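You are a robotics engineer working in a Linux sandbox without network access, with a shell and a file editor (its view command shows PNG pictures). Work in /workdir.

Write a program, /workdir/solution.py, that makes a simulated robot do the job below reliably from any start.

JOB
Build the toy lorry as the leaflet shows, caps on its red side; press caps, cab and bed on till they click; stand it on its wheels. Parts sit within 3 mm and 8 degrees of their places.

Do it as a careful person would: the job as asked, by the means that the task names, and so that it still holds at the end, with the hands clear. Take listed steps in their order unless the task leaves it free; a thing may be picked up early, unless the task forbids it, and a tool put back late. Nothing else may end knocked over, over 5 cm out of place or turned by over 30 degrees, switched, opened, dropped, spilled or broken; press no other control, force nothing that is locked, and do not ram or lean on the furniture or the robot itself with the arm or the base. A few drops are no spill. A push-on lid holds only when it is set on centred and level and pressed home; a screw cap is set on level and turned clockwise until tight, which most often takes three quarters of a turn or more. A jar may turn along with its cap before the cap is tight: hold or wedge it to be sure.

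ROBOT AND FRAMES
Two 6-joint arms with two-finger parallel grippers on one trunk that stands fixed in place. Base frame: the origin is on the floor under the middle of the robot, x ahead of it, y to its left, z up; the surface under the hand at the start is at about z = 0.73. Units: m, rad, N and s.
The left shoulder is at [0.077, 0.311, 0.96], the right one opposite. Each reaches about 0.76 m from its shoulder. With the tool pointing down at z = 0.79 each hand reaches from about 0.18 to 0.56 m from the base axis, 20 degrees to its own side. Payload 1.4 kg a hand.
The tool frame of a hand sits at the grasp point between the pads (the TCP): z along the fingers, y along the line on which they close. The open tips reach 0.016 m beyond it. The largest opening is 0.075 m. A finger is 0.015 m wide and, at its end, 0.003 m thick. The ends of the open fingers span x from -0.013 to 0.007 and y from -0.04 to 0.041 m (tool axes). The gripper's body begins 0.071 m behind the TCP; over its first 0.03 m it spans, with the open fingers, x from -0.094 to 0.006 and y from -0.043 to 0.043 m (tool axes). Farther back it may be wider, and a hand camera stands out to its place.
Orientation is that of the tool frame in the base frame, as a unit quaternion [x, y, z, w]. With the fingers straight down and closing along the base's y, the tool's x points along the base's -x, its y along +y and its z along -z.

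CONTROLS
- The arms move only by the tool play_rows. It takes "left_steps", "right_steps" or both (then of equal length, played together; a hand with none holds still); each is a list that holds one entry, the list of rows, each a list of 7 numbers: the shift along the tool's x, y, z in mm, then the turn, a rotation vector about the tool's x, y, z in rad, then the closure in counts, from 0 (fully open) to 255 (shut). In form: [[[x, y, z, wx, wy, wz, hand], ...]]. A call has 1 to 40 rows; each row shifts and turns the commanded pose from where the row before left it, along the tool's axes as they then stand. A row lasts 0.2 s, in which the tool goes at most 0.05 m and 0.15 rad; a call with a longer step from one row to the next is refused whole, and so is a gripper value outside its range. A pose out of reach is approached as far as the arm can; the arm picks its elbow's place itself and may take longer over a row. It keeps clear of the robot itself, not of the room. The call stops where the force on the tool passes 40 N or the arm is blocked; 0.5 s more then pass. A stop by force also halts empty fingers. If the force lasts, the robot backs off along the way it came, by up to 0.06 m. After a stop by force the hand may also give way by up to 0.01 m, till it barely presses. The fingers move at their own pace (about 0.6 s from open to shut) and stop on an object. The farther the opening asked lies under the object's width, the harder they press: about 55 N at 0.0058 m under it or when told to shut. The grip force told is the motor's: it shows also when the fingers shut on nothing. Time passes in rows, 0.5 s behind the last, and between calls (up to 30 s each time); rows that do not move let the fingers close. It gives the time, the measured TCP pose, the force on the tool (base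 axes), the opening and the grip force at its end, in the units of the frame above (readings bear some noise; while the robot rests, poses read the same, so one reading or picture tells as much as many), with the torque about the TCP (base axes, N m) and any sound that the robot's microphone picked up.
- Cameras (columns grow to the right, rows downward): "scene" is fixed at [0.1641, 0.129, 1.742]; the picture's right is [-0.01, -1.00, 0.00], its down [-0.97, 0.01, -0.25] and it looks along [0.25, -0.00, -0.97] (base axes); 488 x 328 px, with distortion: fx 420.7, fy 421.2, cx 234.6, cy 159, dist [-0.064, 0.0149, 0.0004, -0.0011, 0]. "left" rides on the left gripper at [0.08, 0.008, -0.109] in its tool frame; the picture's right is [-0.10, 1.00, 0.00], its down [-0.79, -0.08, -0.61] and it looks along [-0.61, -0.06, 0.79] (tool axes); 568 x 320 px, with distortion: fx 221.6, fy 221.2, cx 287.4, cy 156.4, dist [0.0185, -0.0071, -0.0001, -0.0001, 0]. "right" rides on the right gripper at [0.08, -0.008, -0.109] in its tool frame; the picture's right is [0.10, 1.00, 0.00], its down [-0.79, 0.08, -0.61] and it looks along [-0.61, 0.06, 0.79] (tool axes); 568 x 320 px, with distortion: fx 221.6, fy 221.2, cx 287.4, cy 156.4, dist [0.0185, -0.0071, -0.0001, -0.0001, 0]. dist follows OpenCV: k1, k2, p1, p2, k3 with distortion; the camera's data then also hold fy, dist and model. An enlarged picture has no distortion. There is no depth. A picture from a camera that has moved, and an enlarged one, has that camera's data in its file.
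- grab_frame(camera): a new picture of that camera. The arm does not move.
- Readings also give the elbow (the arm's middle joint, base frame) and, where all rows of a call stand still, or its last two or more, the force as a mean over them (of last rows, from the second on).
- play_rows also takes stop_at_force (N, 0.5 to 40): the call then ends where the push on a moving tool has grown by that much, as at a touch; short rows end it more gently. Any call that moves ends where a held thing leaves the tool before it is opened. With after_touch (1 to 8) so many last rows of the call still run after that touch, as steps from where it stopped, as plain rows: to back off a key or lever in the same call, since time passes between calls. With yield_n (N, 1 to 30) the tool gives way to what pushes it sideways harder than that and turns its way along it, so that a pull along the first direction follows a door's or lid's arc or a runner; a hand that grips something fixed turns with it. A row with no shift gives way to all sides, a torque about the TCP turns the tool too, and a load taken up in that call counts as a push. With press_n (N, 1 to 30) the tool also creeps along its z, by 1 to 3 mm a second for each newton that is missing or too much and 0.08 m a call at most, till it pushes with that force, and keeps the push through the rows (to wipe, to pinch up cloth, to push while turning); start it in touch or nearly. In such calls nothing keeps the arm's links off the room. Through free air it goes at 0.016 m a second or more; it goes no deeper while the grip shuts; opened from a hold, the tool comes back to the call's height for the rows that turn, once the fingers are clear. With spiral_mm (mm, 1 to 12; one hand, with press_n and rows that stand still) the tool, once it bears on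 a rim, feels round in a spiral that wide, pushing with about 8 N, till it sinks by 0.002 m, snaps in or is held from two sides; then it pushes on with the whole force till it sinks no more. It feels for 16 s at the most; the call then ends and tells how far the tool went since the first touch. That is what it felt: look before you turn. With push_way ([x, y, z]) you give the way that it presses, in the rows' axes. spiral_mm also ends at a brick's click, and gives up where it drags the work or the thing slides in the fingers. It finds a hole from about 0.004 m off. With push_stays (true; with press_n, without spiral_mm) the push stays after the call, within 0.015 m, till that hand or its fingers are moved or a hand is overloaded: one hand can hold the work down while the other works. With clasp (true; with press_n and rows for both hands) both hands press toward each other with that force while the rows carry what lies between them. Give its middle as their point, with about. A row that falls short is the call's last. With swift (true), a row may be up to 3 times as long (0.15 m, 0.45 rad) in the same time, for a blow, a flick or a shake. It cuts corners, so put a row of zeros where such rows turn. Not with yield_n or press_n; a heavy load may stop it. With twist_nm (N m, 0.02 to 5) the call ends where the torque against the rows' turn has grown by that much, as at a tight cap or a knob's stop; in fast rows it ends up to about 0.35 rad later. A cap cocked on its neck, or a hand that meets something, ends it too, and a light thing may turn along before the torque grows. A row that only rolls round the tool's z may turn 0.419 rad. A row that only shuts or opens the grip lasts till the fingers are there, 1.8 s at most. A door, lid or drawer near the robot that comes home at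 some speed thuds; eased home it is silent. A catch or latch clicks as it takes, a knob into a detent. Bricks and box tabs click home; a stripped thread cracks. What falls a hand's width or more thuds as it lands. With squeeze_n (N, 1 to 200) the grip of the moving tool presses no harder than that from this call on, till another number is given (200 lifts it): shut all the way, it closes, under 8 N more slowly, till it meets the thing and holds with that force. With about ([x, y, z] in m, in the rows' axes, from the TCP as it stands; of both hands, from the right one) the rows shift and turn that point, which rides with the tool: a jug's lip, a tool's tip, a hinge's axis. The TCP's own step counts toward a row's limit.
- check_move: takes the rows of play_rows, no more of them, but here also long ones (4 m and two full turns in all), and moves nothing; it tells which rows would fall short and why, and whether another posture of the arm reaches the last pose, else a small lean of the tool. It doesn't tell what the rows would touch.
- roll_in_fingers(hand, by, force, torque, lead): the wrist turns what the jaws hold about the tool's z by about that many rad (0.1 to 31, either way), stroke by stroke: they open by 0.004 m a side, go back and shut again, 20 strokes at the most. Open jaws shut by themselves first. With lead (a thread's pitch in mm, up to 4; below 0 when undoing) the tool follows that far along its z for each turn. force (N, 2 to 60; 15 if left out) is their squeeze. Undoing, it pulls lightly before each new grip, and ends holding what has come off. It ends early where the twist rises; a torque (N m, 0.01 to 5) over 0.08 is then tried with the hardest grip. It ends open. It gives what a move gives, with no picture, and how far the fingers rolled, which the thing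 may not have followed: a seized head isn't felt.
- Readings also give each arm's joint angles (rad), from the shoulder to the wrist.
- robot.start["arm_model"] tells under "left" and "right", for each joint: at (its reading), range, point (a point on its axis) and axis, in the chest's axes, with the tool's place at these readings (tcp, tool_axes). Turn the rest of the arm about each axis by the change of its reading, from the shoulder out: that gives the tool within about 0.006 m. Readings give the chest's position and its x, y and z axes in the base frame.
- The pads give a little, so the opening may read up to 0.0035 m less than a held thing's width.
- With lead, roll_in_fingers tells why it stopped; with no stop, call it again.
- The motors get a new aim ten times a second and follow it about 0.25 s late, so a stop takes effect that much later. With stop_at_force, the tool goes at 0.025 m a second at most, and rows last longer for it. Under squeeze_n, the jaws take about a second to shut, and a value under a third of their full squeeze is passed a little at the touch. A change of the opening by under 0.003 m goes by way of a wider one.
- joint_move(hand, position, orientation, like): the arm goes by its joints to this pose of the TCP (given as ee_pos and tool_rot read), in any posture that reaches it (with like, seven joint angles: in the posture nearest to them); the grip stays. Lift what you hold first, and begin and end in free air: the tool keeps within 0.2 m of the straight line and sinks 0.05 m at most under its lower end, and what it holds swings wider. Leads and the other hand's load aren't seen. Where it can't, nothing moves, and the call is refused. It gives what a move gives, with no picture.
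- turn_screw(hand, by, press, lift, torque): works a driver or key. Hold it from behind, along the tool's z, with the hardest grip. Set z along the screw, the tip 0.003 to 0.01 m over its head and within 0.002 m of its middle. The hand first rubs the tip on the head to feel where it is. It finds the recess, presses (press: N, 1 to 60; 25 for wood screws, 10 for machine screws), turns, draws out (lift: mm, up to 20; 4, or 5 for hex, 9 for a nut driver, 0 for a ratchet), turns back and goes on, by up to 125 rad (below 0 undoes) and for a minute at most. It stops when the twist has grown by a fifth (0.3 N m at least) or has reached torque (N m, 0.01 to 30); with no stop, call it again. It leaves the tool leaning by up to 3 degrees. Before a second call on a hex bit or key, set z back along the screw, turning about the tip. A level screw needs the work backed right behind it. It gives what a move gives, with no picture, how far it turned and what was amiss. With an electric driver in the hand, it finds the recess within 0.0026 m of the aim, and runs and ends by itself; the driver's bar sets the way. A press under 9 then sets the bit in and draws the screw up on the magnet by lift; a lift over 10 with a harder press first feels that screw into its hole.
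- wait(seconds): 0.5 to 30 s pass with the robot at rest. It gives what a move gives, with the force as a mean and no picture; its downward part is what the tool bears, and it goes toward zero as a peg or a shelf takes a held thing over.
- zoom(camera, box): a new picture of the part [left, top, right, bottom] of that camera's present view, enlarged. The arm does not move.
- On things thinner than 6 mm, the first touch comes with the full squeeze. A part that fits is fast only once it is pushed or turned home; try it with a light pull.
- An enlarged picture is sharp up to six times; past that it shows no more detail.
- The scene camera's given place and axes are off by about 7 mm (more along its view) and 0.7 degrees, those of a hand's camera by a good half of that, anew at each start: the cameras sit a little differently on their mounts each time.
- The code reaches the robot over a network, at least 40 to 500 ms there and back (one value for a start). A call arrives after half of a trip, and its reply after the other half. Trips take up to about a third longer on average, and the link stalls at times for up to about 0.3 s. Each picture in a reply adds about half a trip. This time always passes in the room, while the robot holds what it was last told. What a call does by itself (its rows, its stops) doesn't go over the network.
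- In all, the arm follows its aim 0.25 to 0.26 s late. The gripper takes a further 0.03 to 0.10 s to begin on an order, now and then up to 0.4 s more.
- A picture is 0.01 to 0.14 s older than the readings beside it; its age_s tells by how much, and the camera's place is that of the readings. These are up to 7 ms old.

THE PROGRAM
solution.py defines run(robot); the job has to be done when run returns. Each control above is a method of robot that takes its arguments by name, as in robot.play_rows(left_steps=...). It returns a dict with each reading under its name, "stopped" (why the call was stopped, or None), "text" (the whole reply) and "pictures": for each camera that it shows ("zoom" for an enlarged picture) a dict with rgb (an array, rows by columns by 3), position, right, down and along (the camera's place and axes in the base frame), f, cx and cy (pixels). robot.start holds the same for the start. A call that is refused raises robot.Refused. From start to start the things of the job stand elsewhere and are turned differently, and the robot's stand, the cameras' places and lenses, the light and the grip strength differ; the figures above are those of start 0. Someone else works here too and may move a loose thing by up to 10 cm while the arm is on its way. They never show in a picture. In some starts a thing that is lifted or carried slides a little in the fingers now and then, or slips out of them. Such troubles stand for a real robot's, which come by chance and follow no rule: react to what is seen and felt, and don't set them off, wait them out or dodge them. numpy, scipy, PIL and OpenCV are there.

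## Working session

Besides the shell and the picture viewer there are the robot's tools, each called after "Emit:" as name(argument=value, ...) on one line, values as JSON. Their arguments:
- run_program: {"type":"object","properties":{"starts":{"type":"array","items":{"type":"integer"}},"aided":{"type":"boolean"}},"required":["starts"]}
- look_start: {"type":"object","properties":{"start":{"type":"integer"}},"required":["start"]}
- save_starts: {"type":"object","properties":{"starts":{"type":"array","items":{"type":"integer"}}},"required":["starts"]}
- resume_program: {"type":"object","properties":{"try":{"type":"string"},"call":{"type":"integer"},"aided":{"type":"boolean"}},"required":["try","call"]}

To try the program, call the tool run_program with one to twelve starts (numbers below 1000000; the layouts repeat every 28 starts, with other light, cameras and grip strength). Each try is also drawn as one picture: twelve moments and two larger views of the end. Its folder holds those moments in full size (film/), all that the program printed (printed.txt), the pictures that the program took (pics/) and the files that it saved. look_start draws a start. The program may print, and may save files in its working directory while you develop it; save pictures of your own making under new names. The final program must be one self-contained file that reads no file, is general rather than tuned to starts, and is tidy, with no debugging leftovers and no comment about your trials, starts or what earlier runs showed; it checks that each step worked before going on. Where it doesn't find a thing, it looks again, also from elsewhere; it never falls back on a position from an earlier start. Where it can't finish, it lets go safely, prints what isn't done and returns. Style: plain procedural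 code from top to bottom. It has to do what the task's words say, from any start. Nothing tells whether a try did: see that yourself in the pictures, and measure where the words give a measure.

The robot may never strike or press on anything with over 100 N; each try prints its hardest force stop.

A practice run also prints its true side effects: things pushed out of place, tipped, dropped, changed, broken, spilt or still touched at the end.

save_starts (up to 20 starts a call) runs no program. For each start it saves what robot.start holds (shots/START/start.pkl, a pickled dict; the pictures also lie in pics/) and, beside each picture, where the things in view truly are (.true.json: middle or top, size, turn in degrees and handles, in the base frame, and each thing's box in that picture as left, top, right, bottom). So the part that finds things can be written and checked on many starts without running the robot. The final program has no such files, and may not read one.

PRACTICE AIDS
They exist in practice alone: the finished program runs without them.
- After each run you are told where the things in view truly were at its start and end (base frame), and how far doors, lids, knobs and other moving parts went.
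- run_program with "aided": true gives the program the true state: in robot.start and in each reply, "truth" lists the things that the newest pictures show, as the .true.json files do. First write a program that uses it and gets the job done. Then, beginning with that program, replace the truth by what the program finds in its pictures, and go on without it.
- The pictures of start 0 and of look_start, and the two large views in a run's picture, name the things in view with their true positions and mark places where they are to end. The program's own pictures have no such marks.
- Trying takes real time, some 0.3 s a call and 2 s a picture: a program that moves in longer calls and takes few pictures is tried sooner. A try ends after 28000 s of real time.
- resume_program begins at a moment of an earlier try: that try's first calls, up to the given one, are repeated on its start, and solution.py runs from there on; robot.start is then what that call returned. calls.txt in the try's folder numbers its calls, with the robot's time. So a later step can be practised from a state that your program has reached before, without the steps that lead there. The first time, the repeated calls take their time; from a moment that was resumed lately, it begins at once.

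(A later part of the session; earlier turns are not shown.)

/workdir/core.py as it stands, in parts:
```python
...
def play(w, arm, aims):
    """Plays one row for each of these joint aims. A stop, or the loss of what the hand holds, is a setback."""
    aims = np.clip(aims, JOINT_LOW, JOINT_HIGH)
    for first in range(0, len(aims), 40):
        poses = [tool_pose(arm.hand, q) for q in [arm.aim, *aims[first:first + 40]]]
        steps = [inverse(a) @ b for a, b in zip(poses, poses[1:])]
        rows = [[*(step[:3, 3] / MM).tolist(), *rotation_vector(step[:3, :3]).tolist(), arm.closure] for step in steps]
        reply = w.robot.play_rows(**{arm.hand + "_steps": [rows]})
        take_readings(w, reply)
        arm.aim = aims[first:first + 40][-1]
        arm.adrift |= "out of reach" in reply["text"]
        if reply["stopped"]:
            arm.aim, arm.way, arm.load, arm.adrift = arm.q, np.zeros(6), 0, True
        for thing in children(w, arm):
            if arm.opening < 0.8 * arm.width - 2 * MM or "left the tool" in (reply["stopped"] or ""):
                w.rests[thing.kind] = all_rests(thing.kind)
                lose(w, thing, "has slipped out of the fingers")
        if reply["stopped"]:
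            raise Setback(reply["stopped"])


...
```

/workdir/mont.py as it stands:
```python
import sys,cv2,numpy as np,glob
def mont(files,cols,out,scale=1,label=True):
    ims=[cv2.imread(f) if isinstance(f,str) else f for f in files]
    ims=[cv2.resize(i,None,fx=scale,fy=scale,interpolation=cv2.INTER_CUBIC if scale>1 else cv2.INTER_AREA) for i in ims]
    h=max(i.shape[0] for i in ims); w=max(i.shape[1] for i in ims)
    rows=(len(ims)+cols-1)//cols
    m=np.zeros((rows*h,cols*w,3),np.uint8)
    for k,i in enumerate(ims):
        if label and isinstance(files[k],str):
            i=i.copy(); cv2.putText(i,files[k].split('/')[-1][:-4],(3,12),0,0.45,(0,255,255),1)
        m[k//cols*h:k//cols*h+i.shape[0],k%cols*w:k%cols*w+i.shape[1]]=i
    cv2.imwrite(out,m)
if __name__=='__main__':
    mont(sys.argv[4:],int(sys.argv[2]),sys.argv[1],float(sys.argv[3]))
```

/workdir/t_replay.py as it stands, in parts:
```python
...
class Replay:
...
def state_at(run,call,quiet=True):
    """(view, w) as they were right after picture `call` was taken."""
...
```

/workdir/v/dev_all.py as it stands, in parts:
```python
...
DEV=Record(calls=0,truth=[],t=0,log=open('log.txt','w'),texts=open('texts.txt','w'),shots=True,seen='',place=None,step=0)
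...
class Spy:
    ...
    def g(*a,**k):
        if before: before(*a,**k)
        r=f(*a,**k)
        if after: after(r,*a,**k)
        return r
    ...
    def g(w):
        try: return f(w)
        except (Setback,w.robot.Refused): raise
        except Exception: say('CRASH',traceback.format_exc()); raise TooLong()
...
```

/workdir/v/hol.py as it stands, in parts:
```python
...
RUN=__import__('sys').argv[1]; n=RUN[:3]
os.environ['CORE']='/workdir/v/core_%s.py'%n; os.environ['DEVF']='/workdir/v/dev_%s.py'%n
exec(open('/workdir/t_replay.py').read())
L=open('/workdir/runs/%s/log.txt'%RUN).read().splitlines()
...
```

View /workdir/v/a.png

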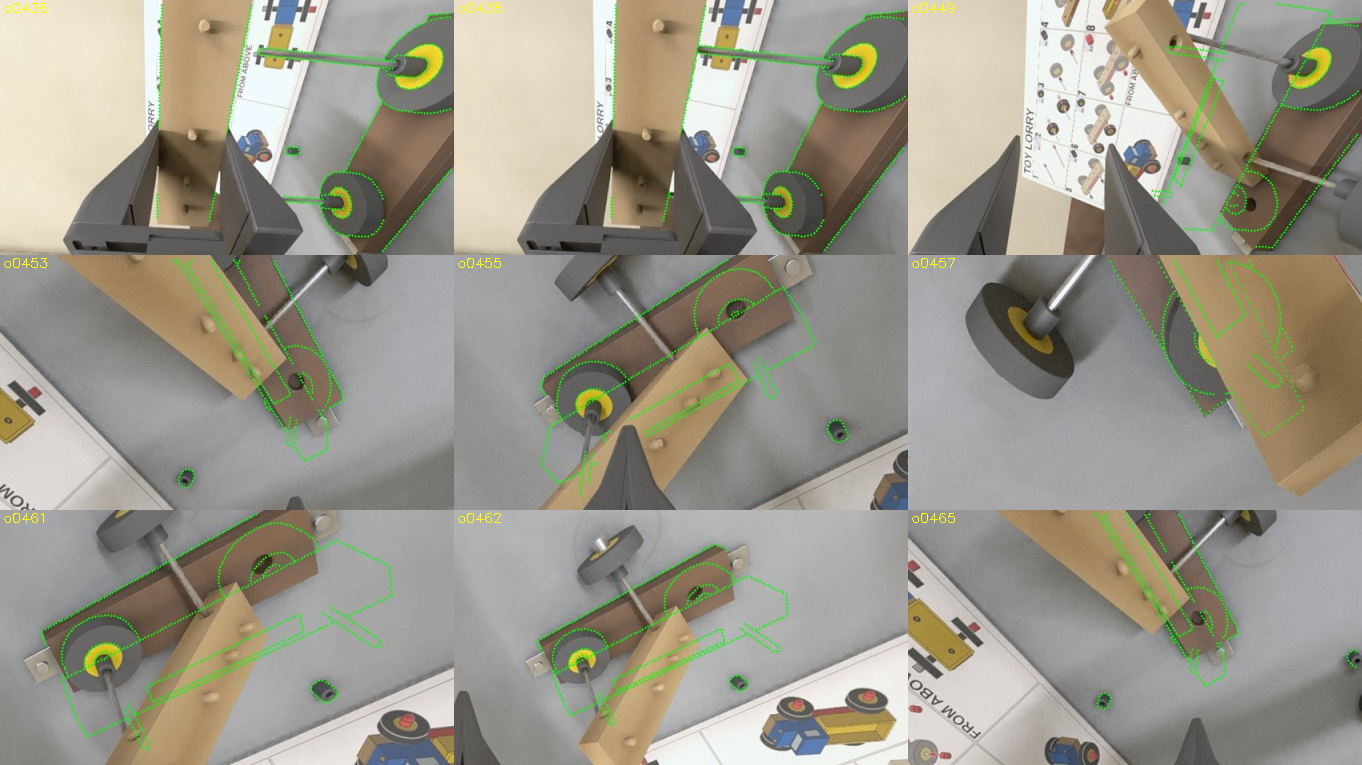

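```bash
cd /workdir && export OMP_NUM_THREADS=1 && cat > v/rows.py <<'E'
import os,sys
RUN,CALL=sys.argv[1],int(sys.argv[2]); n=RUN[:3]
os.environ['CORE']='/workdir/v/core_%s.py'%n; os.environ['DEVF']='/workdir/v/dev_%s.py'%n
exec(open('/workdir/t_replay.py').read())
DEV.shots=False
_ga=Replay.__getattr__
def ga(s,name):
    c=_ga(s,name)
    def call(**k):
        if name=='play_rows' and DEV.calls>=CALL-1:
            print(DEV.calls,repr({a:np.round(b,4).tolist() for a,b in k.items()}).replace(' ',''))
        return c(**k)
    return call
Replay.__getattr__=ga
state_at(RUN,CALL+1)
E
timeout 570 python3 v/rows.py 040_start113 448 | tail -3
```

```text
447 {'right_steps':[[[0.0,0.0,0.0,0.0,0.0,0.0,71.0],[0.0,0.0,0.0,0.0,0.0,0.0,71.0]]]}
448 {'right_steps':[[[0.6945,-6.0099,-3.4877,0.001,0.0014,0.0014,71.0],[-0.2104,-0.5376,-9.997,0.0022,0.0001,0.0066,71.0],[-0.0875,-0.3447,-3.9974,0.0009,0.0,0.0001,71.0],[-0.0885,-0.3526,-3.9968,0.0009,0.0,0.0001,71.0],[-0.0895,-0.3603,-3.9961,0.0009,0.0,0.0001,71.0],[-0.0906,-0.368,-3.9955,0.0009,0.0,0.0001,71.0],[0.3669,-2.7084,-0.4192,-0.005,0.0001,-0.0203,71.0],[0.9516,-9.7526,-1.0123,-0.0001,0.0,-0.0004,71.0],[0.9488,-9.7595,-1.0105,-0.0,0.0,-0.0004,71.0],[0.9465,-9.7652,-1.0084,-0.0,0.0,-0.0004,71.0],[0.9444,-9.7699,-1.0065,-0.0,0.0,-0.0004,71.0],[0.9398,-9.2622,-1.0047,-0.0,0.0,0.0112,71.0],[0.8273,-9.7885,-1.0029,-0.0,0.0,-0.0004,71.0],[0.331,-3.9162,-0.4007,-0.0,0.0,-0.0002,71.0],[0.3307,-3.9167,-0.4001,-0.0,0.0,-0.0002,71.0],[0.3305,-3.9172,-0.4001,-0.0,0.0,-0.0002,71.0],[0.3302,-3.9176,-0.3996,-0.0,0.0,-0.0002,71.0]]]}
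450 {'right_steps':[[[12.8569,-8.4233,31.4285,-0.0176,0.016,0.0113,71.0],[15.0727,-8.1454,30.3835,-0.0216,0.0171,0.0131,71.0],[17.2096,-8.033,29.1038,-0.0254,0.0185,0.0153,71.0],[19.2351,-8.0738,27.606,-0.029,0.0202,0.0178,71.0],[21.12,-8.2513,25.9094,-0.0323,0.0221,0.0207,71.0],[22.8388,-8.5451,24.0357,-0.0352,0.0243,0.0239,71.0],[24.3707,-8.9317,22.0088,-0.0378,0.0267,0.0274,71.0],[25.6999,-9.3855,19.8544,-0.04,0.0291,0.0311,71.0],[26.8159,-9.8797,17.5994,-0.0418,0.0316,0.0351,71.0],[27.7133,-10.387,15.2716,-0.0433,0.0342,0.0393,71.0],[28.3923,-10.8806,12.8994,-0.0443,0.0367,0.0437,71.0],[28.8579,-11.3351,10.5113,-0.0451,0.0391,0.0482,71.0],[29.1201,-11.7273,8.1353,-0.0454,0.0414,0.0528,71.0],[29.1928,-12.0367,5.7986,-0.0455,0.0434,0.0576,71.0],[29.0936,-12.2465,3.5274,-0.0453,0.0453,0.0624,71.0],[28.8428,-12.3435,1.3462,-0.0448,0.047,0.0673,71.0],[28.463,-12.3188,-0.7222,-0.0442,0.0483,0.0721,71.0],[27.9777,-12.1679,-2.6574,-0.0434,0.0494,0.0769,71.0],[27.4111,-11.8906,-4.4412,-0.0425,0.0502,0.0816,71.0],[26.7868,-11.4908,-6.0582,-0.0416,0.0507,0.0863,71.0],[26.1274,-10.9763,-7.4956,-0.0406,0.0509,0.0908,71.0],[25.4537,-10.3585,-8.7437,-0.0397,0.0508,0.0952,71.0],[24.7841,-9.6516,-9.7956,-0.0389,0.0505,0.0994,71.0],[24.134,-8.8723,-10.6474,-0.0383,0.05,0.1034,71.0],[23.516,-8.0389,-11.2982,-0.0378,0.0492,0.1072,71.0],[22.9389,-7.1707,-11.7497,-0.0375,0.0484,0.1108,71.0],[22.4083,-6.2873,-12.0067,-0.0374,0.0474,0.1141,71.0],[21.9262,-5.4077,-12.0761,-0.0376,0.0464,0.1171,71.0]]]}
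```

```bash
cd /workdir && cat > solution.py <<'E'
ROWS=[[0.6945,-6.0099,-3.4877,0.001,0.0014,0.0014,71.0],[-0.2104,-0.5376,-9.997,0.0022,0.0001,0.0066,71.0],[-0.0875,-0.3447,-3.9974,0.0009,0.0,0.0001,71.0],[-0.0885,-0.3526,-3.9968,0.0009,0.0,0.0001,71.0],[-0.0895,-0.3603,-3.9961,0.0009,0.0,0.0001,71.0],[-0.0906,-0.368,-3.9955,0.0009,0.0,0.0001,71.0],[0.3669,-2.7084,-0.4192,-0.005,0.0001,-0.0203,71.0],[0.9516,-9.7526,-1.0123,-0.0001,0.0,-0.0004,71.0],[0.9488,-9.7595,-1.0105,-0.0,0.0,-0.0004,71.0],[0.9465,-9.7652,-1.0084,-0.0,0.0,-0.0004,71.0],[0.9444,-9.7699,-1.0065,-0.0,0.0,-0.0004,71.0],[0.9398,-9.2622,-1.0047,-0.0,0.0,0.0112,71.0],[0.8273,-9.7885,-1.0029,-0.0,0.0,-0.0004,71.0],[0.331,-3.9162,-0.4007,-0.0,0.0,-0.0002,71.0],[0.3307,-3.9167,-0.4001,-0.0,0.0,-0.0002,71.0],[0.3305,-3.9172,-0.4001,-0.0,0.0,-0.0002,71.0],[0.3302,-3.9176,-0.3996,-0.0,0.0,-0.0002,71.0]]
def show(robot,r,n):
    print(n,r.get('right_ee_pos'),r.get('right_contact_force'),[(t['name'][:9],t['centre'],t.get('tilt')) for t in r.get('truth',[]) if t['name'] in('lorry chassis','steel axle')])
def run(robot):
    show(robot,robot.grab_frame(camera='right'),'start')
    for a,b in ((0,2),(2,4),(4,6),(6,8),(8,10),(10,13)):
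        r=robot.play_rows(right_steps=[ROWS[a:b]]); g=robot.grab_frame(camera='right'); r['truth']=g.get('truth',[]); show(robot,r,b)
E
```

```text
(no output)
```

Emit:
resume_program(try="040_start113", call=447, aided=true)

```text
start 113: the program ran to its end; ended at 893 s after 13 calls; force stops 0; side effects: none; picture: runs/041_start113/film.png
truly, at the start (base frame, m): lorry chassis middle [0.284, -0.062, 0.742], turned -48.0 degrees; steel axle middle [0.45, 0.165, 0.799], turned -90.0 degrees; toy wheel middle [0.323, 0.34, 0.737], turned 83.0 degrees; short spacer middle [0.338, 0.277, 0.737], turned 94.0 degrees; toy wheel middle [0.267, 0.232, 0.737], turned 114.0 degrees; short spacer middle [0.417, 0.281, 0.737], turned 154.0 degrees; steel axle middle [0.45, 0.055, 0.799], turned -90.0 degrees; toy wheel middle [0.394, 0.112, 0.737], turned 17.0 degrees; short spacer middle [0.175, 0.348, 0.737], turned -147.0 degrees; toy wheel middle [0.487, 0.466, 0.737], turned 55.0 degrees; short spacer middle [0.583, 0.19, 0.737], turned 36.0 degrees; red cap middle [0.28, 0.162, 0.737], turned 40.0 degrees; red cap middle [0.361, -0.299, 0.737], turned -85.0 degrees; lorry cab middle [0.465, -0.188, 0.755], turned -94.0 degrees; load bed middle [0.227, -0.318, 0.744], turned -22.0 degrees
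truly, at the end (base frame, m): lorry chassis middle [0.447, 0.11, 0.798], turned 90.0 degrees; steel axle middle [0.45, 0.165, 0.799], turned -90.0 degrees; toy wheel middle [0.323, 0.34, 0.737], turned 83.0 degrees; short spacer middle [0.338, 0.277, 0.737], turned 94.0 degrees; toy wheel middle [0.45, 0.165, 0.755], turned 175.0 degrees; short spacer middle [0.45, 0.165, 0.769], turned 138.0 degrees; steel axle middle [0.45, 0.055, 0.799], turned -90.0 degrees; toy wheel middle [0.45, 0.055, 0.755], turned -13.0 degrees; short spacer middle [0.45, 0.055, 0.769], turned 54.0 degrees; toy wheel middle [0.487, 0.466, 0.737], turned 55.0 degrees; short spacer middle [0.583, 0.19, 0.737], turned 36.0 degrees; red cap middle [0.28, 0.162, 0.737], turned 40.0 degrees; lorry cab middle [0.465, -0.188, 0.755], turned -94.0 degrees; leaflet middle [0.718, 0.143, 0.863], turned -88.0 degrees
start None None [('lorry cha', [0.445, 0.108, 0.833], 90), ('steel axl', [0.449, 0.164, 0.799], 1), ('steel axl', [0.45, 0.054, 0.799], 1)]
2 [0.4454, 0.1127, 0.8353] [0.7, 0.6, -0.3] [('lorry cha', [0.438, 0.107, 0.833], 94), ('steel axl', [0.445, 0.163, 0.799], 6), ('steel axl', [0.445, 0.053, 0.799], 6)]
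4 [0.4386, 0.113, 0.8343] [2.1, 1.2, -3.3] [('lorry cha', [0.437, 0.107, 0.831], 95), ('steel axl', [0.444, 0.163, 0.799], 6), ('steel axl', [0.444, 0.053, 0.799], 6)]
6 [0.4304, 0.1159, 0.835] [0.9, 2.3, -2.7] [('lorry cha', [0.448, 0.11, 0.798], 89), ('steel axl', [0.451, 0.165, 0.799], 1), ('steel axl', [0.451, 0.055, 0.799], 1)]
8 [0.4287, 0.1188, 0.8551] [1.3, 2.1, -0.9] [('lorry cha', [0.447, 0.11, 0.798], 90), ('steel axl', [0.45, 0.165, 0.799], 0), ('steel axl', [0.45, 0.055, 0.799], 0)]
10 [0.426, 0.1181, 0.8733] [0.6, 1.9, -2.0] [('lorry cha', [0.447, 0.11, 0.798], 90), ('steel axl', [0.45, 0.165, 0.799], 0), ('steel axl', [0.45, 0.055, 0.799], 0)]
13 [0.4229, 0.1174, 0.9041] [0.9, 2.2, -1.1] [('lorry cha', [0.447, 0.11, 0.798], 90), ('steel axl', [0.45, 0.165, 0.799], 0), ('steel axl', [0.45, 0.055, 0.799], 0)]
```

```bash
cd /workdir; sed -n 1,131p runs/040_start113/log.txt | grep -v " in h\| height\| settled\| push\| at lean" | cut -c1-250
```

```text
   3     3 STEP 0 g cpu 0
  36    44 SHOVED chassis [ 7.3 -1.1  0.8] 0.92/3.6 -> 0.98/1.0
  36    44 SURVEY cab18(465,-189) bed10(226,-323) cha16(283,-64) jig18(449,110) whe12(484,468) whe10(320,342) whe14(393,112) whe10(264,233) lea0(624,141) cap4(360,-302) spa9(582,191) cap5(278,162) spa6(415,282) spa5(335,279)
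  36    44 STEP 1 bring_near cpu 12
  81   131 SHOVED chassis [-1.2 -0.5  0. ] 0.89/3.3 -> 0.99/1.9
 156   259 NOTICED spacer [172.2 348.3  -0.1] [ 0. -0.  1.] 1 (0.88, 0.02, 0.67)
 157   259 SEARCHED spacer 4 calls 121 cab44(466,-188) bed19(228,-321) cha50(283,-63) jig80(449,110) whe31(484,468) whe29(321,341) whe71(393,112) whe33(265,232) lea0(624,141) cap13(362,-301) spa53(582,192) cap33(278,162) spa39(416,282) spa29(336,278)
 157   259 MOVE cost 38.9 ('spacer', 'table') cpu 30
 157   259 PICK spacer left [172.  347.6 729.9] up [0. 0. 1.] dir 0 gripcost 0.0 w11
 161   294  check False tool z 69 | 
 163   298  check False tool z 32 | 
 163   298 SETBACK the spacer does not show under the fingers
 181   325 NOTICED spacer [172.5 348.4  -0.1] [-0. -0.  1.] 1 (1.0, 0.03, 0.67)
 182   325 SEARCHED spacer 4 calls 16 cab44(466,-188) bed20(228,-321) cha52(284,-63) jig84(449,110) whe36(484,468) whe33(321,341) whe73(393,112) whe39(265,232) lea0(624,141) cap14(362,-301) spa56(582,192) cap36(278,162) spa42(416,282) spa33(336,278) 
 182   325 MOVE cost 33.8 ('chassis', 'table') cpu 38
 182   325 PICK chassis left [283.5 -62.9 730.2] up [0. 0. 1.] dir 275.0 gripcost 0.0 w44
 186   363  check True tool z 79 | cha+1.00/0.8
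 188   367  check True tool z 42 | bed+1.00/1.1 cha+1.00/1.4
 190   369  check True tool z 27 | bed+1.00/0.6 cha+1.00/1.6
 192   371  check True tool z 20 | bed+1.00/0.5 cha+1.00/0.8
 195   375  held 43.6 [-1.5  0.1 -1.4] [-0.   0.1  0.1] (1.0, 1.24, 0.61)
 195   375 PUT chassis on table
 206   393 MOVE cost 32.2 ('spacer', 'table') cpu 25
 206   393 PICK spacer left [171.8 347.6 729.9] up [0. 0. 1.] dir 0 gripcost 14.0 w11
 211   429  check True tool z 75 | spa+0.76/0.8
 213   432  check True tool z 36 | spa+0.69/0.5
 215   434  check True tool z 27 | spa-0.64/1.2
 217   436  check True tool z 22 | spa+0.76/0.5
 220   440 SLID spacer [0.3 1.2 2.4 2.3 0.7 0.9] 0.98/7.0 -> 0.96/3.7
 220   440  held 10.6 [1.4 0.9 2.6] [2.3 1.6 0.7] (0.96, 3.73, 0.68)
 220   440 PUT spacer on table
 231   460 STEP 2 fit_on_axle wheel 0 0.0 cpu 172
 231   460 MOVE cost 4.8 ('wheel', 'axle') cpu 5
 231   460 PICK wheel left [393.2 112.2 730. ] up [-0. -0.  1.] dir 0 gripcost 0.0 w52
 235   478  check True tool z 70 | whe+0.98/3.0
 237   481  check True tool z 34 | whe+0.98/1.2
 239   483  check True tool z 24 | whe+0.96/1.4
 241   485  check True tool z 20 | whe+0.95/1.8
 245   491  held 50.6 [ 1.2 -0.1 -0.9] [-0.1  0.2  0.1] (0.87, 1.33, 0.92)
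 245   491 PUT wheel on axle
 264   521  look_for wheel True [ 0. -0. -0.] whe+0.92/0.9 axl+0.85/0.6
 264   521 STEP 3 fit_on_axle wheel 1 0.0 cpu 182
 264   521 MOVE cost 3.0 ('wheel', 'axle') cpu 6
 264   521 PICK wheel left [265.3 232.2 730. ] up [ 0. -0.  1.] dir 0 gripcost 0.0 w52
 268   532  check True tool z 71 | whe+1.00/2.9
 270   536  check True tool z 35 | whe+0.99/1.6
 272   538  check True tool z 24 | whe+0.99/2.0
 276   542  check True tool z 20 | whe+0.99/0.7
 279   546  held 50.8 [ 0.7 -0.1  0.5] [-0.1  0.  -0.1] (0.98, 0.9, 0.9)
 279   546 PUT wheel on axle
 298   574  look_for wheel True [-0.1  0.  -0. ] whe+0.97/0.9 axl+0.91/0.2
 298   574 STEP 4 fit_on_axle spacer 0 0.014 cpu 192
 298   574 MOVE cost 2.0 ('spacer', 'axle') cpu 3
 298   574 PICK spacer left [348.4   2.  729.9] up [ 0. -0.  1.] dir 0 gripcost 0.0 w11
 302   582  check True tool z 71 | spa+0.91/0.9
 304   585  check True tool z 34 | spa+0.91/1.2
 306   587  check True tool z 25 | spa+0.95/0.8
 309   590  check True tool z 20 | spa+0.89/1.4
 312   594  held 10.3 [ 0.6 -0.  -0.2] [ 0.   0.6 -0. ] (1.0, 0.59, 0.44)
 312   594 PUT spacer on axle
 332   623  look_for spacer True [ 0.   0.2 13.9] whe+0.97/0.8 axl+0.86/0.1 spa+0.98/0.8
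 332   623 STEP 5 fit_on_axle spacer 1 0.014 cpu 201
 332   623 MOVE cost 1.9 ('spacer', 'axle') cpu 4
 332   623 PICK spacer left [416.9 281.5 729.9] up [ 0. -0.  1.] dir 0 gripcost 0.0 w11
 336   632  check True tool z 68 | spa+0.99/0.9
 338   635  check True tool z 36 | spa+0.91/0.8
 340   637  check True tool z 23 | spa+0.97/1.0
 343   640  check True tool z 19 | spa+0.98/1.2
 346   644  held 10.3 [-0.8 -0.  -0.7] [ 0. -0. -0.] (1.0, 1.6, 0.38)
 346   644 PUT spacer on axle
 364   670  look_for spacer True [-0.2  0.  14. ] whe+0.96/0.7 axl+0.87/0.2 spa+0.95/0.7
```

```bash
cd /workdir && for s in 117 118 120 125 130 132 133 135 136 114 121; do echo "== $s"; grep -h "SETBACK\|SEARCHED\|SLID\|SHOVED\|NUDGED\|UNEXP\|STOPPED\|False\|CRASH\|MOVE cost [2-9][0-9]\|MOVE cost [0-9][0-9][0-9]" runs/040_start$s/log.txt | cut -c1-150; grep -c "would meet" runs/040_start$s/texts.txt; done
```

```text
== 117
  52    69 SEARCHED spacer 4 calls 16 cab14(337,-211) cha26(371,5) jig24(499,-41) whe11(434,399) whe16(448,297) whe9(364,232) bed12(412,-361) whe15(53
  52    69 MOVE cost 24.6 ('spacer', 'table') cpu 28
  69   128 SLID spacer [-3.4 -1.2 -3.4 -0.   0.  -0. ] 0.19/1.1 -> 1.00/2.4
  70   128 SLID spacer [-1.5 -0.8  2.5  3.4 -0.  -0.9] 1.00/3.2 -> 1.00/3.0
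 472   694 MOVE cost 22.8 ('chassis', 'table') cpu 11
0
== 118
  48    61 SHOVED chassis [ 2.7 -1.  -0.2] 0.87/2.0 -> 0.98/1.5
  49    61 SHOVED chassis [-2.6 -0.1  0.8] 0.64/2.9 -> 0.88/1.9
  61    75 SEARCHED spacer 4 calls 25 whe19(288,85) cab11(287,-322) bed18(317,-116) cha35(393,74) jig28(500,11) whe13(393,370) whe13(302,297) whe19(53
  61    75 MOVE cost 31.2 ('spacer', 'table') cpu 29
  75   128 NUDGED spacer [-0.6  0.1 -1.6  0.1  0.3 -0. ] 1.00/5.4 -> 1.00/0.6
  79   134 SETBACK the hand does not get to the spacer
  82   141 MOVE cost 37.6 ('spacer', 'table') cpu 33
 229   354 SLID spacer [-1.7  0.  -1.   0.1  0.2 -0.1] 1.00/4.7 -> 1.00/0.5
 246   374 MOVE cost 21.4 ('chassis', 'jig') cpu 1
 471   635 MOVE cost 23.0 ('chassis', 'table') cpu 12
 492   671 SHOVED chassis [-4.8  0.   1.3] 0.76/1.7 -> 0.84/1.6
 494   680 NUDGED wheel [-0.2  0.3  1.  -0.   1.2  0. ] 0.97/4.4 -> 0.97/4.4
0
== 120
  36    41 MOVE cost 35.7 ('spacer', 'table') cpu 10
  60   103 MOVE cost 39.8 ('wheel', 'table') cpu 8
 100   196 SLID wheel [-0.9  0.2  1.3 -0.   0.3 -0. ] 0.78/0.6 -> 0.93/0.7
 457   713 MOVE cost 21.2 ('chassis', 'table') cpu 11
0
== 125
 159   235 MOVE cost 24.5 ('chassis', 'jig') cpu 2
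 417   563 MOVE cost 27.8 ('chassis', 'table') cpu 12
0
== 130
  36    49 SHOVED chassis [ 1.6 -1.4 -0.1] 0.77/1.5 -> 0.97/1.7
  36    49 SHOVED chassis [ 1.3 -1.3  0.4] 0.74/1.4 -> 0.97/1.9
 203   358 MOVE cost 21.0 ('chassis', 'jig') cpu 1
 279   485 SLID spacer [-2.  -0.1  0.5 -0.4  0.6  0.6] 0.95/3.1 -> 0.94/0.9
 426   711 MOVE cost 22.6 ('chassis', 'table') cpu 14
 505   858 SLID bed [ 1.6 -0.1 -0.2  0.  -0.1 -0.1] 0.94/3.8 -> 1.00/0.5
0
== 132
  36    35 SHOVED chassis [ 3.  -0.4  0.1] 0.68/0.9 -> 0.96/0.6
 103   157 SHOVED chassis [-0.4 -0.1 -0.3] 0.81/1.4 -> 0.91/0.8
 105   165 SLID chassis [ 1.2 -0.   0.7  0.   0.9  0. ] 0.76/0.2 -> 0.96/0.4
 110   169  check False tool z 39 | cha+0.87/0.5
 112   172 SHOVED chassis [-0.7 -0.   0.1] 0.72/1.3 -> 0.81/0.9
 117   188 SLID chassis [ 0.1 -0.   0.3 -0.2  0.1  0.6] 0.82/0.4 -> 0.93/0.6
 167   289  check False tool z 75 | cha+0.98/3.0
 170   292  check False tool z 45 | cha+0.99/0.5
 190   321 MOVE cost 20.5 ('spacer', 'table') cpu 7
 210   349  check False tool z 31 | cha+0.88/0.6
 243   397 SHOVED chassis [ 0.7  0.2 -0. ] 0.77/0.7 -> 1.00/0.4
 355   546 MOVE cost 22.6 ('chassis', 'jig') cpu 1
 538   771 MOVE cost 23.1 ('cap', 'table') cpu 4
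 542   780  check False tool z 70 | cap-0.59/0.7
 597   840 MOVE cost 27.6 ('chassis', 'table') cpu 14
 617   887 NUDGED wheel [-0.1  1.  -0.6 -0.8  0.4 -0. ] 0.97/4.1 -> 0.97/4.1
 630   904 NUDGED cab [-3.4 -6.7 -0.4 -0.7  0.2 -0.4] 0.98/6.2 -> 0.98/1.7
 630   904 NUDGED chassis [ 5.3  8.6 -0.1  0.3 -0.2  0. ] 0.98/9.0 -> 1.00/1.6
0
== 133
 184   278 MOVE cost 36.8 ('chassis', 'table') cpu 40
 211   346 MOVE cost 25.3 ('chassis', 'jig') cpu 17
 228   391 SLID chassis [-0.5  0.1  2.   0.  -1.7  0.3] 0.70/1.3 -> 0.85/0.7
 297   477 SLID spacer [-3.3 -0.1 -1.3 -0.1  0.6  0.1] 1.00/6.1 -> 1.00/1.0
 471   688 MOVE cost 34.8 ('chassis', 'table') cpu 11
 540   801 SETBACK the bed is not where it was
 549   810 SEARCHED lorry with cab 1 calls 5 jig74(449,-90) lea0(616,-31) bed19(246,-99) lor3(332,71)
 564   830 SLID bed [ 0.4  0.4 -0.   0.9 -6.4  0.5] 0.93/3.1 -> 0.81/1.5
 567   836 SLID bed [ 0.1 -0.7 -1.2 -0.4  8.7 -0.5] 0.77/1.0 -> 0.95/2.0
0
== 135
  47    68 SHOVED chassis [-2.2  0.3  1.3] 0.84/1.3 -> 0.97/1.1
  48    68 NUDGED bed [-1.3  1.7 -1.1  0.2  0.1 -0.2] 1.00/4.4 -> 1.00/0.7
  93   138 SEARCHED spacer 4 calls 57 whe31(328,-136) cab20(407,-431) bed26(301,-303) jig31(499,59) whe26(410,178) whe17(319,226) cha28(488,-264) whe1
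  93   138 MOVE cost 31.4 ('spacer', 'table') cpu 25
  97   182 NUDGED wheel [ 8.7 -7.1 -3.7 -0.4  0.1 -0.4] 1.00/5.8 -> 1.00/2.3
 297   494 SLID spacer [ 1.8  0.   0.5 -0.2  1.2 -0.1] 1.00/3.8 -> 1.00/0.8
 359   574 SLID wheel [-0.4 -0.   2.2  0.3  0.1  0.6] 0.98/4.2 -> 0.95/0.9
 475   724 MOVE cost 21.1 ('chassis', 'table') cpu 11
 521   801 SLID cab [ 2.2 -0.3 -0.3  0.5  0.4  0.1] 0.99/3.4 -> 0.99/1.1
0
== 136
  36    54 SHOVED chassis [-1.4 -0.7  0.5] 0.80/1.9 -> 0.91/0.9
  36    54 SHOVED chassis [ 1.3 -1.1 -0.1] 0.82/0.4 -> 0.93/1.2
  36    54 SHOVED chassis [-2.1 -0.5  0.9] 0.89/0.9 -> 0.99/1.4
  36    54 SHOVED chassis [ 0.9 -0.6 -0.1] 0.72/0.8 -> 1.00/0.8
  40    71 SEARCHED chassis 1 calls 4 whe14(243,-23) cab10(261,-336) bed19(548,-246) cha22(345,-44) jig22(449,-41) whe13(397,265) whe18(354,102) whe11
 175   338 MOVE cost 35.7 ('chassis', 'table') cpu 40
 199   409 MOVE cost 24.9 ('chassis', 'jig') cpu 1
 421   800 MOVE cost 35.0 ('chassis', 'table') cpu 10
 455   881 NUDGED wheel [15.7  0.   2.3  0.1 -0.5  0.6] 0.93/5.5 -> 0.93/2.2
 490   937 SETBACK the bed is not where it was
 498   949 SEARCHED bed 1 calls 4 cha105(292,4) jig75(450,-41) lea0(625,-11) bed3(497,-261)
0
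== 114
 188   282 SHOVED chassis [-6.9  0.2 -0.4] 0.81/1.3 -> 0.92/1.4
 364   499 SETBACK the cap is not where it was
 401   541 SEARCHED cap 1 calls 4 cab14(311,-224) jig44(551,-89) bed38(599,-269) lea0(707,0) cap3(413,-253)
 437   581 MOVE cost 20.3 ('chassis', 'table') cpu 11
 505   690 NUDGED bed [ 2.4 -3.6 -0.4 -0.2 -0.1 -0.1] 0.99/7.0 -> 1.00/0.9
 509   695 NUDGED bed [-0.1 -0.5 -1.3  0.7  0.5  0.1] 0.98/4.3 -> 0.99/2.0
0
== 121
  36    37 SHOVED chassis [2.2 1.6 0.2] 0.71/1.4 -> 0.83/2.1
 164   231 MOVE cost 20.9 ('chassis', 'jig') cpu 1
 387   511 MOVE cost 20.5 ('chassis', 'table') cpu 10
 409   553 NUDGED wheel [-1.5 -0.4  0.5 -0.   0.1 -0. ] 0.82/4.9 -> 0.82/4.9
 470   621 SLID bed [-0.1 -0.  -1.1  0.1 -1.2  0.1] 0.99/4.6 -> 1.00/0.3
0
```

```bash
cd /workdir && ls runs/040_start113/o015[2-9].jpg runs/040_start113/o016[0-4].jpg runs/040_start113/o018[0-2].jpg runs/040_start113/o047[3-6].jpg runs/040_start113/o048[6-9].jpg; python3 mont.py v/a.png 3 0.85 runs/040_start113/o0156.jpg runs/040_start113/o0161.jpg runs/040_start113/o0163.jpg runs/040_start113/o0181.jpg runs/040_start113/o0211.jpg runs/040_start113/o0213.jpg runs/040_start113/o0474.jpg runs/040_start113/o0489.jpg runs/040_start113/o0493.jpg
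```

```text
runs/040_start113/o0152.jpg
runs/040_start113/o0153.jpg
runs/040_start113/o0156.jpg
runs/040_start113/o0160.jpg
runs/040_start113/o0161.jpg
runs/040_start113/o0163.jpg
runs/040_start113/o0181.jpg
runs/040_start113/o0474.jpg
runs/040_start113/o0476.jpg
runs/040_start113/o0486.jpg
runs/040_start113/o0488.jpg[ WARN:0@0.017] global loadsave.cpp:275 findDecoder imread_('runs/040_start113/o0489.jpg'): can't open/read file: check file path/integrity
Traceback (most recent call last):
  File "/workdir/mont.py", line 14, in <module>
    mont(sys.argv[4:],int(sys.argv[2]),sys.argv[1],float(sys.argv[3]))
    ~~~~^^^^^^^^^^^^^^^^^^^^^^^^^^^^^^^^^^^^^^^^^^^^^^^^^^^^^^^^^^^^^^
  File "/workdir/mont.py", line 4, in mont
    ims=[cv2.resize(i,None,fx=scale,fy=scale,interpolation=cv2.INTER_CUBIC if scale>1 else cv2.INTER_AREA) for i in ims]
         ~~~~~~~~~~^^^^^^^^^^^^^^^^^^^^^^^^^^^^^^^^^^^^^^^^^^^^^^^^^^^^^^^^^^^^^^^^^^^^^^^^^^^^^^^^^^^^^^^
cv2.error: OpenCV(4.12.0) /io/opencv/modules/imgproc/src/resize.cpp:4208: error: (-215:Assertion failed) !ssize.empty() in function 'resize'
```

View /workdir/v/a.png

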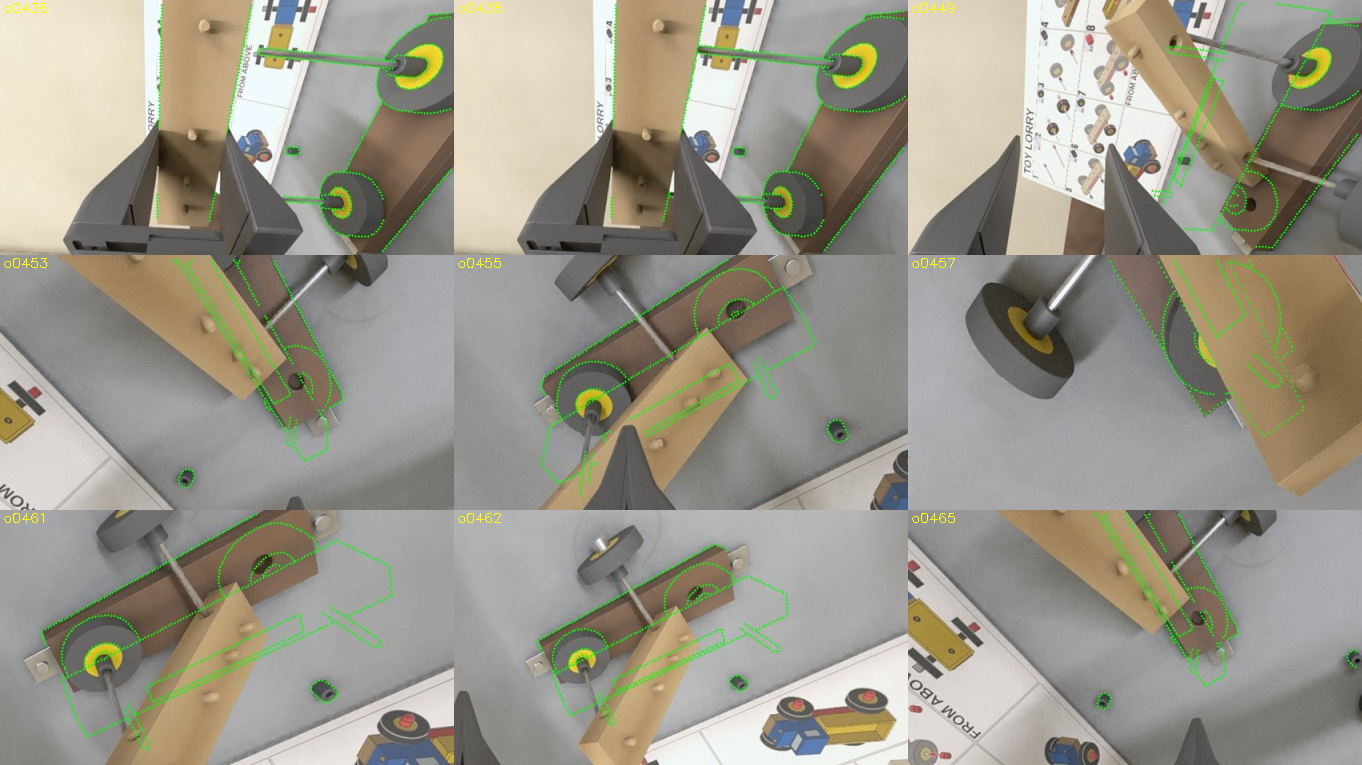

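```bash
cd /workdir && D=runs/040_start113; python3 mont.py v/b.png 3 0.85 $D/o0156.jpg $D/o0161.jpg $D/o0163.jpg $D/o0181.jpg $D/o0211.jpg $D/o0213.jpg $D/o0474.jpg $D/o0488.jpg $D/o0493.jpg
```

```text
(no output)
```

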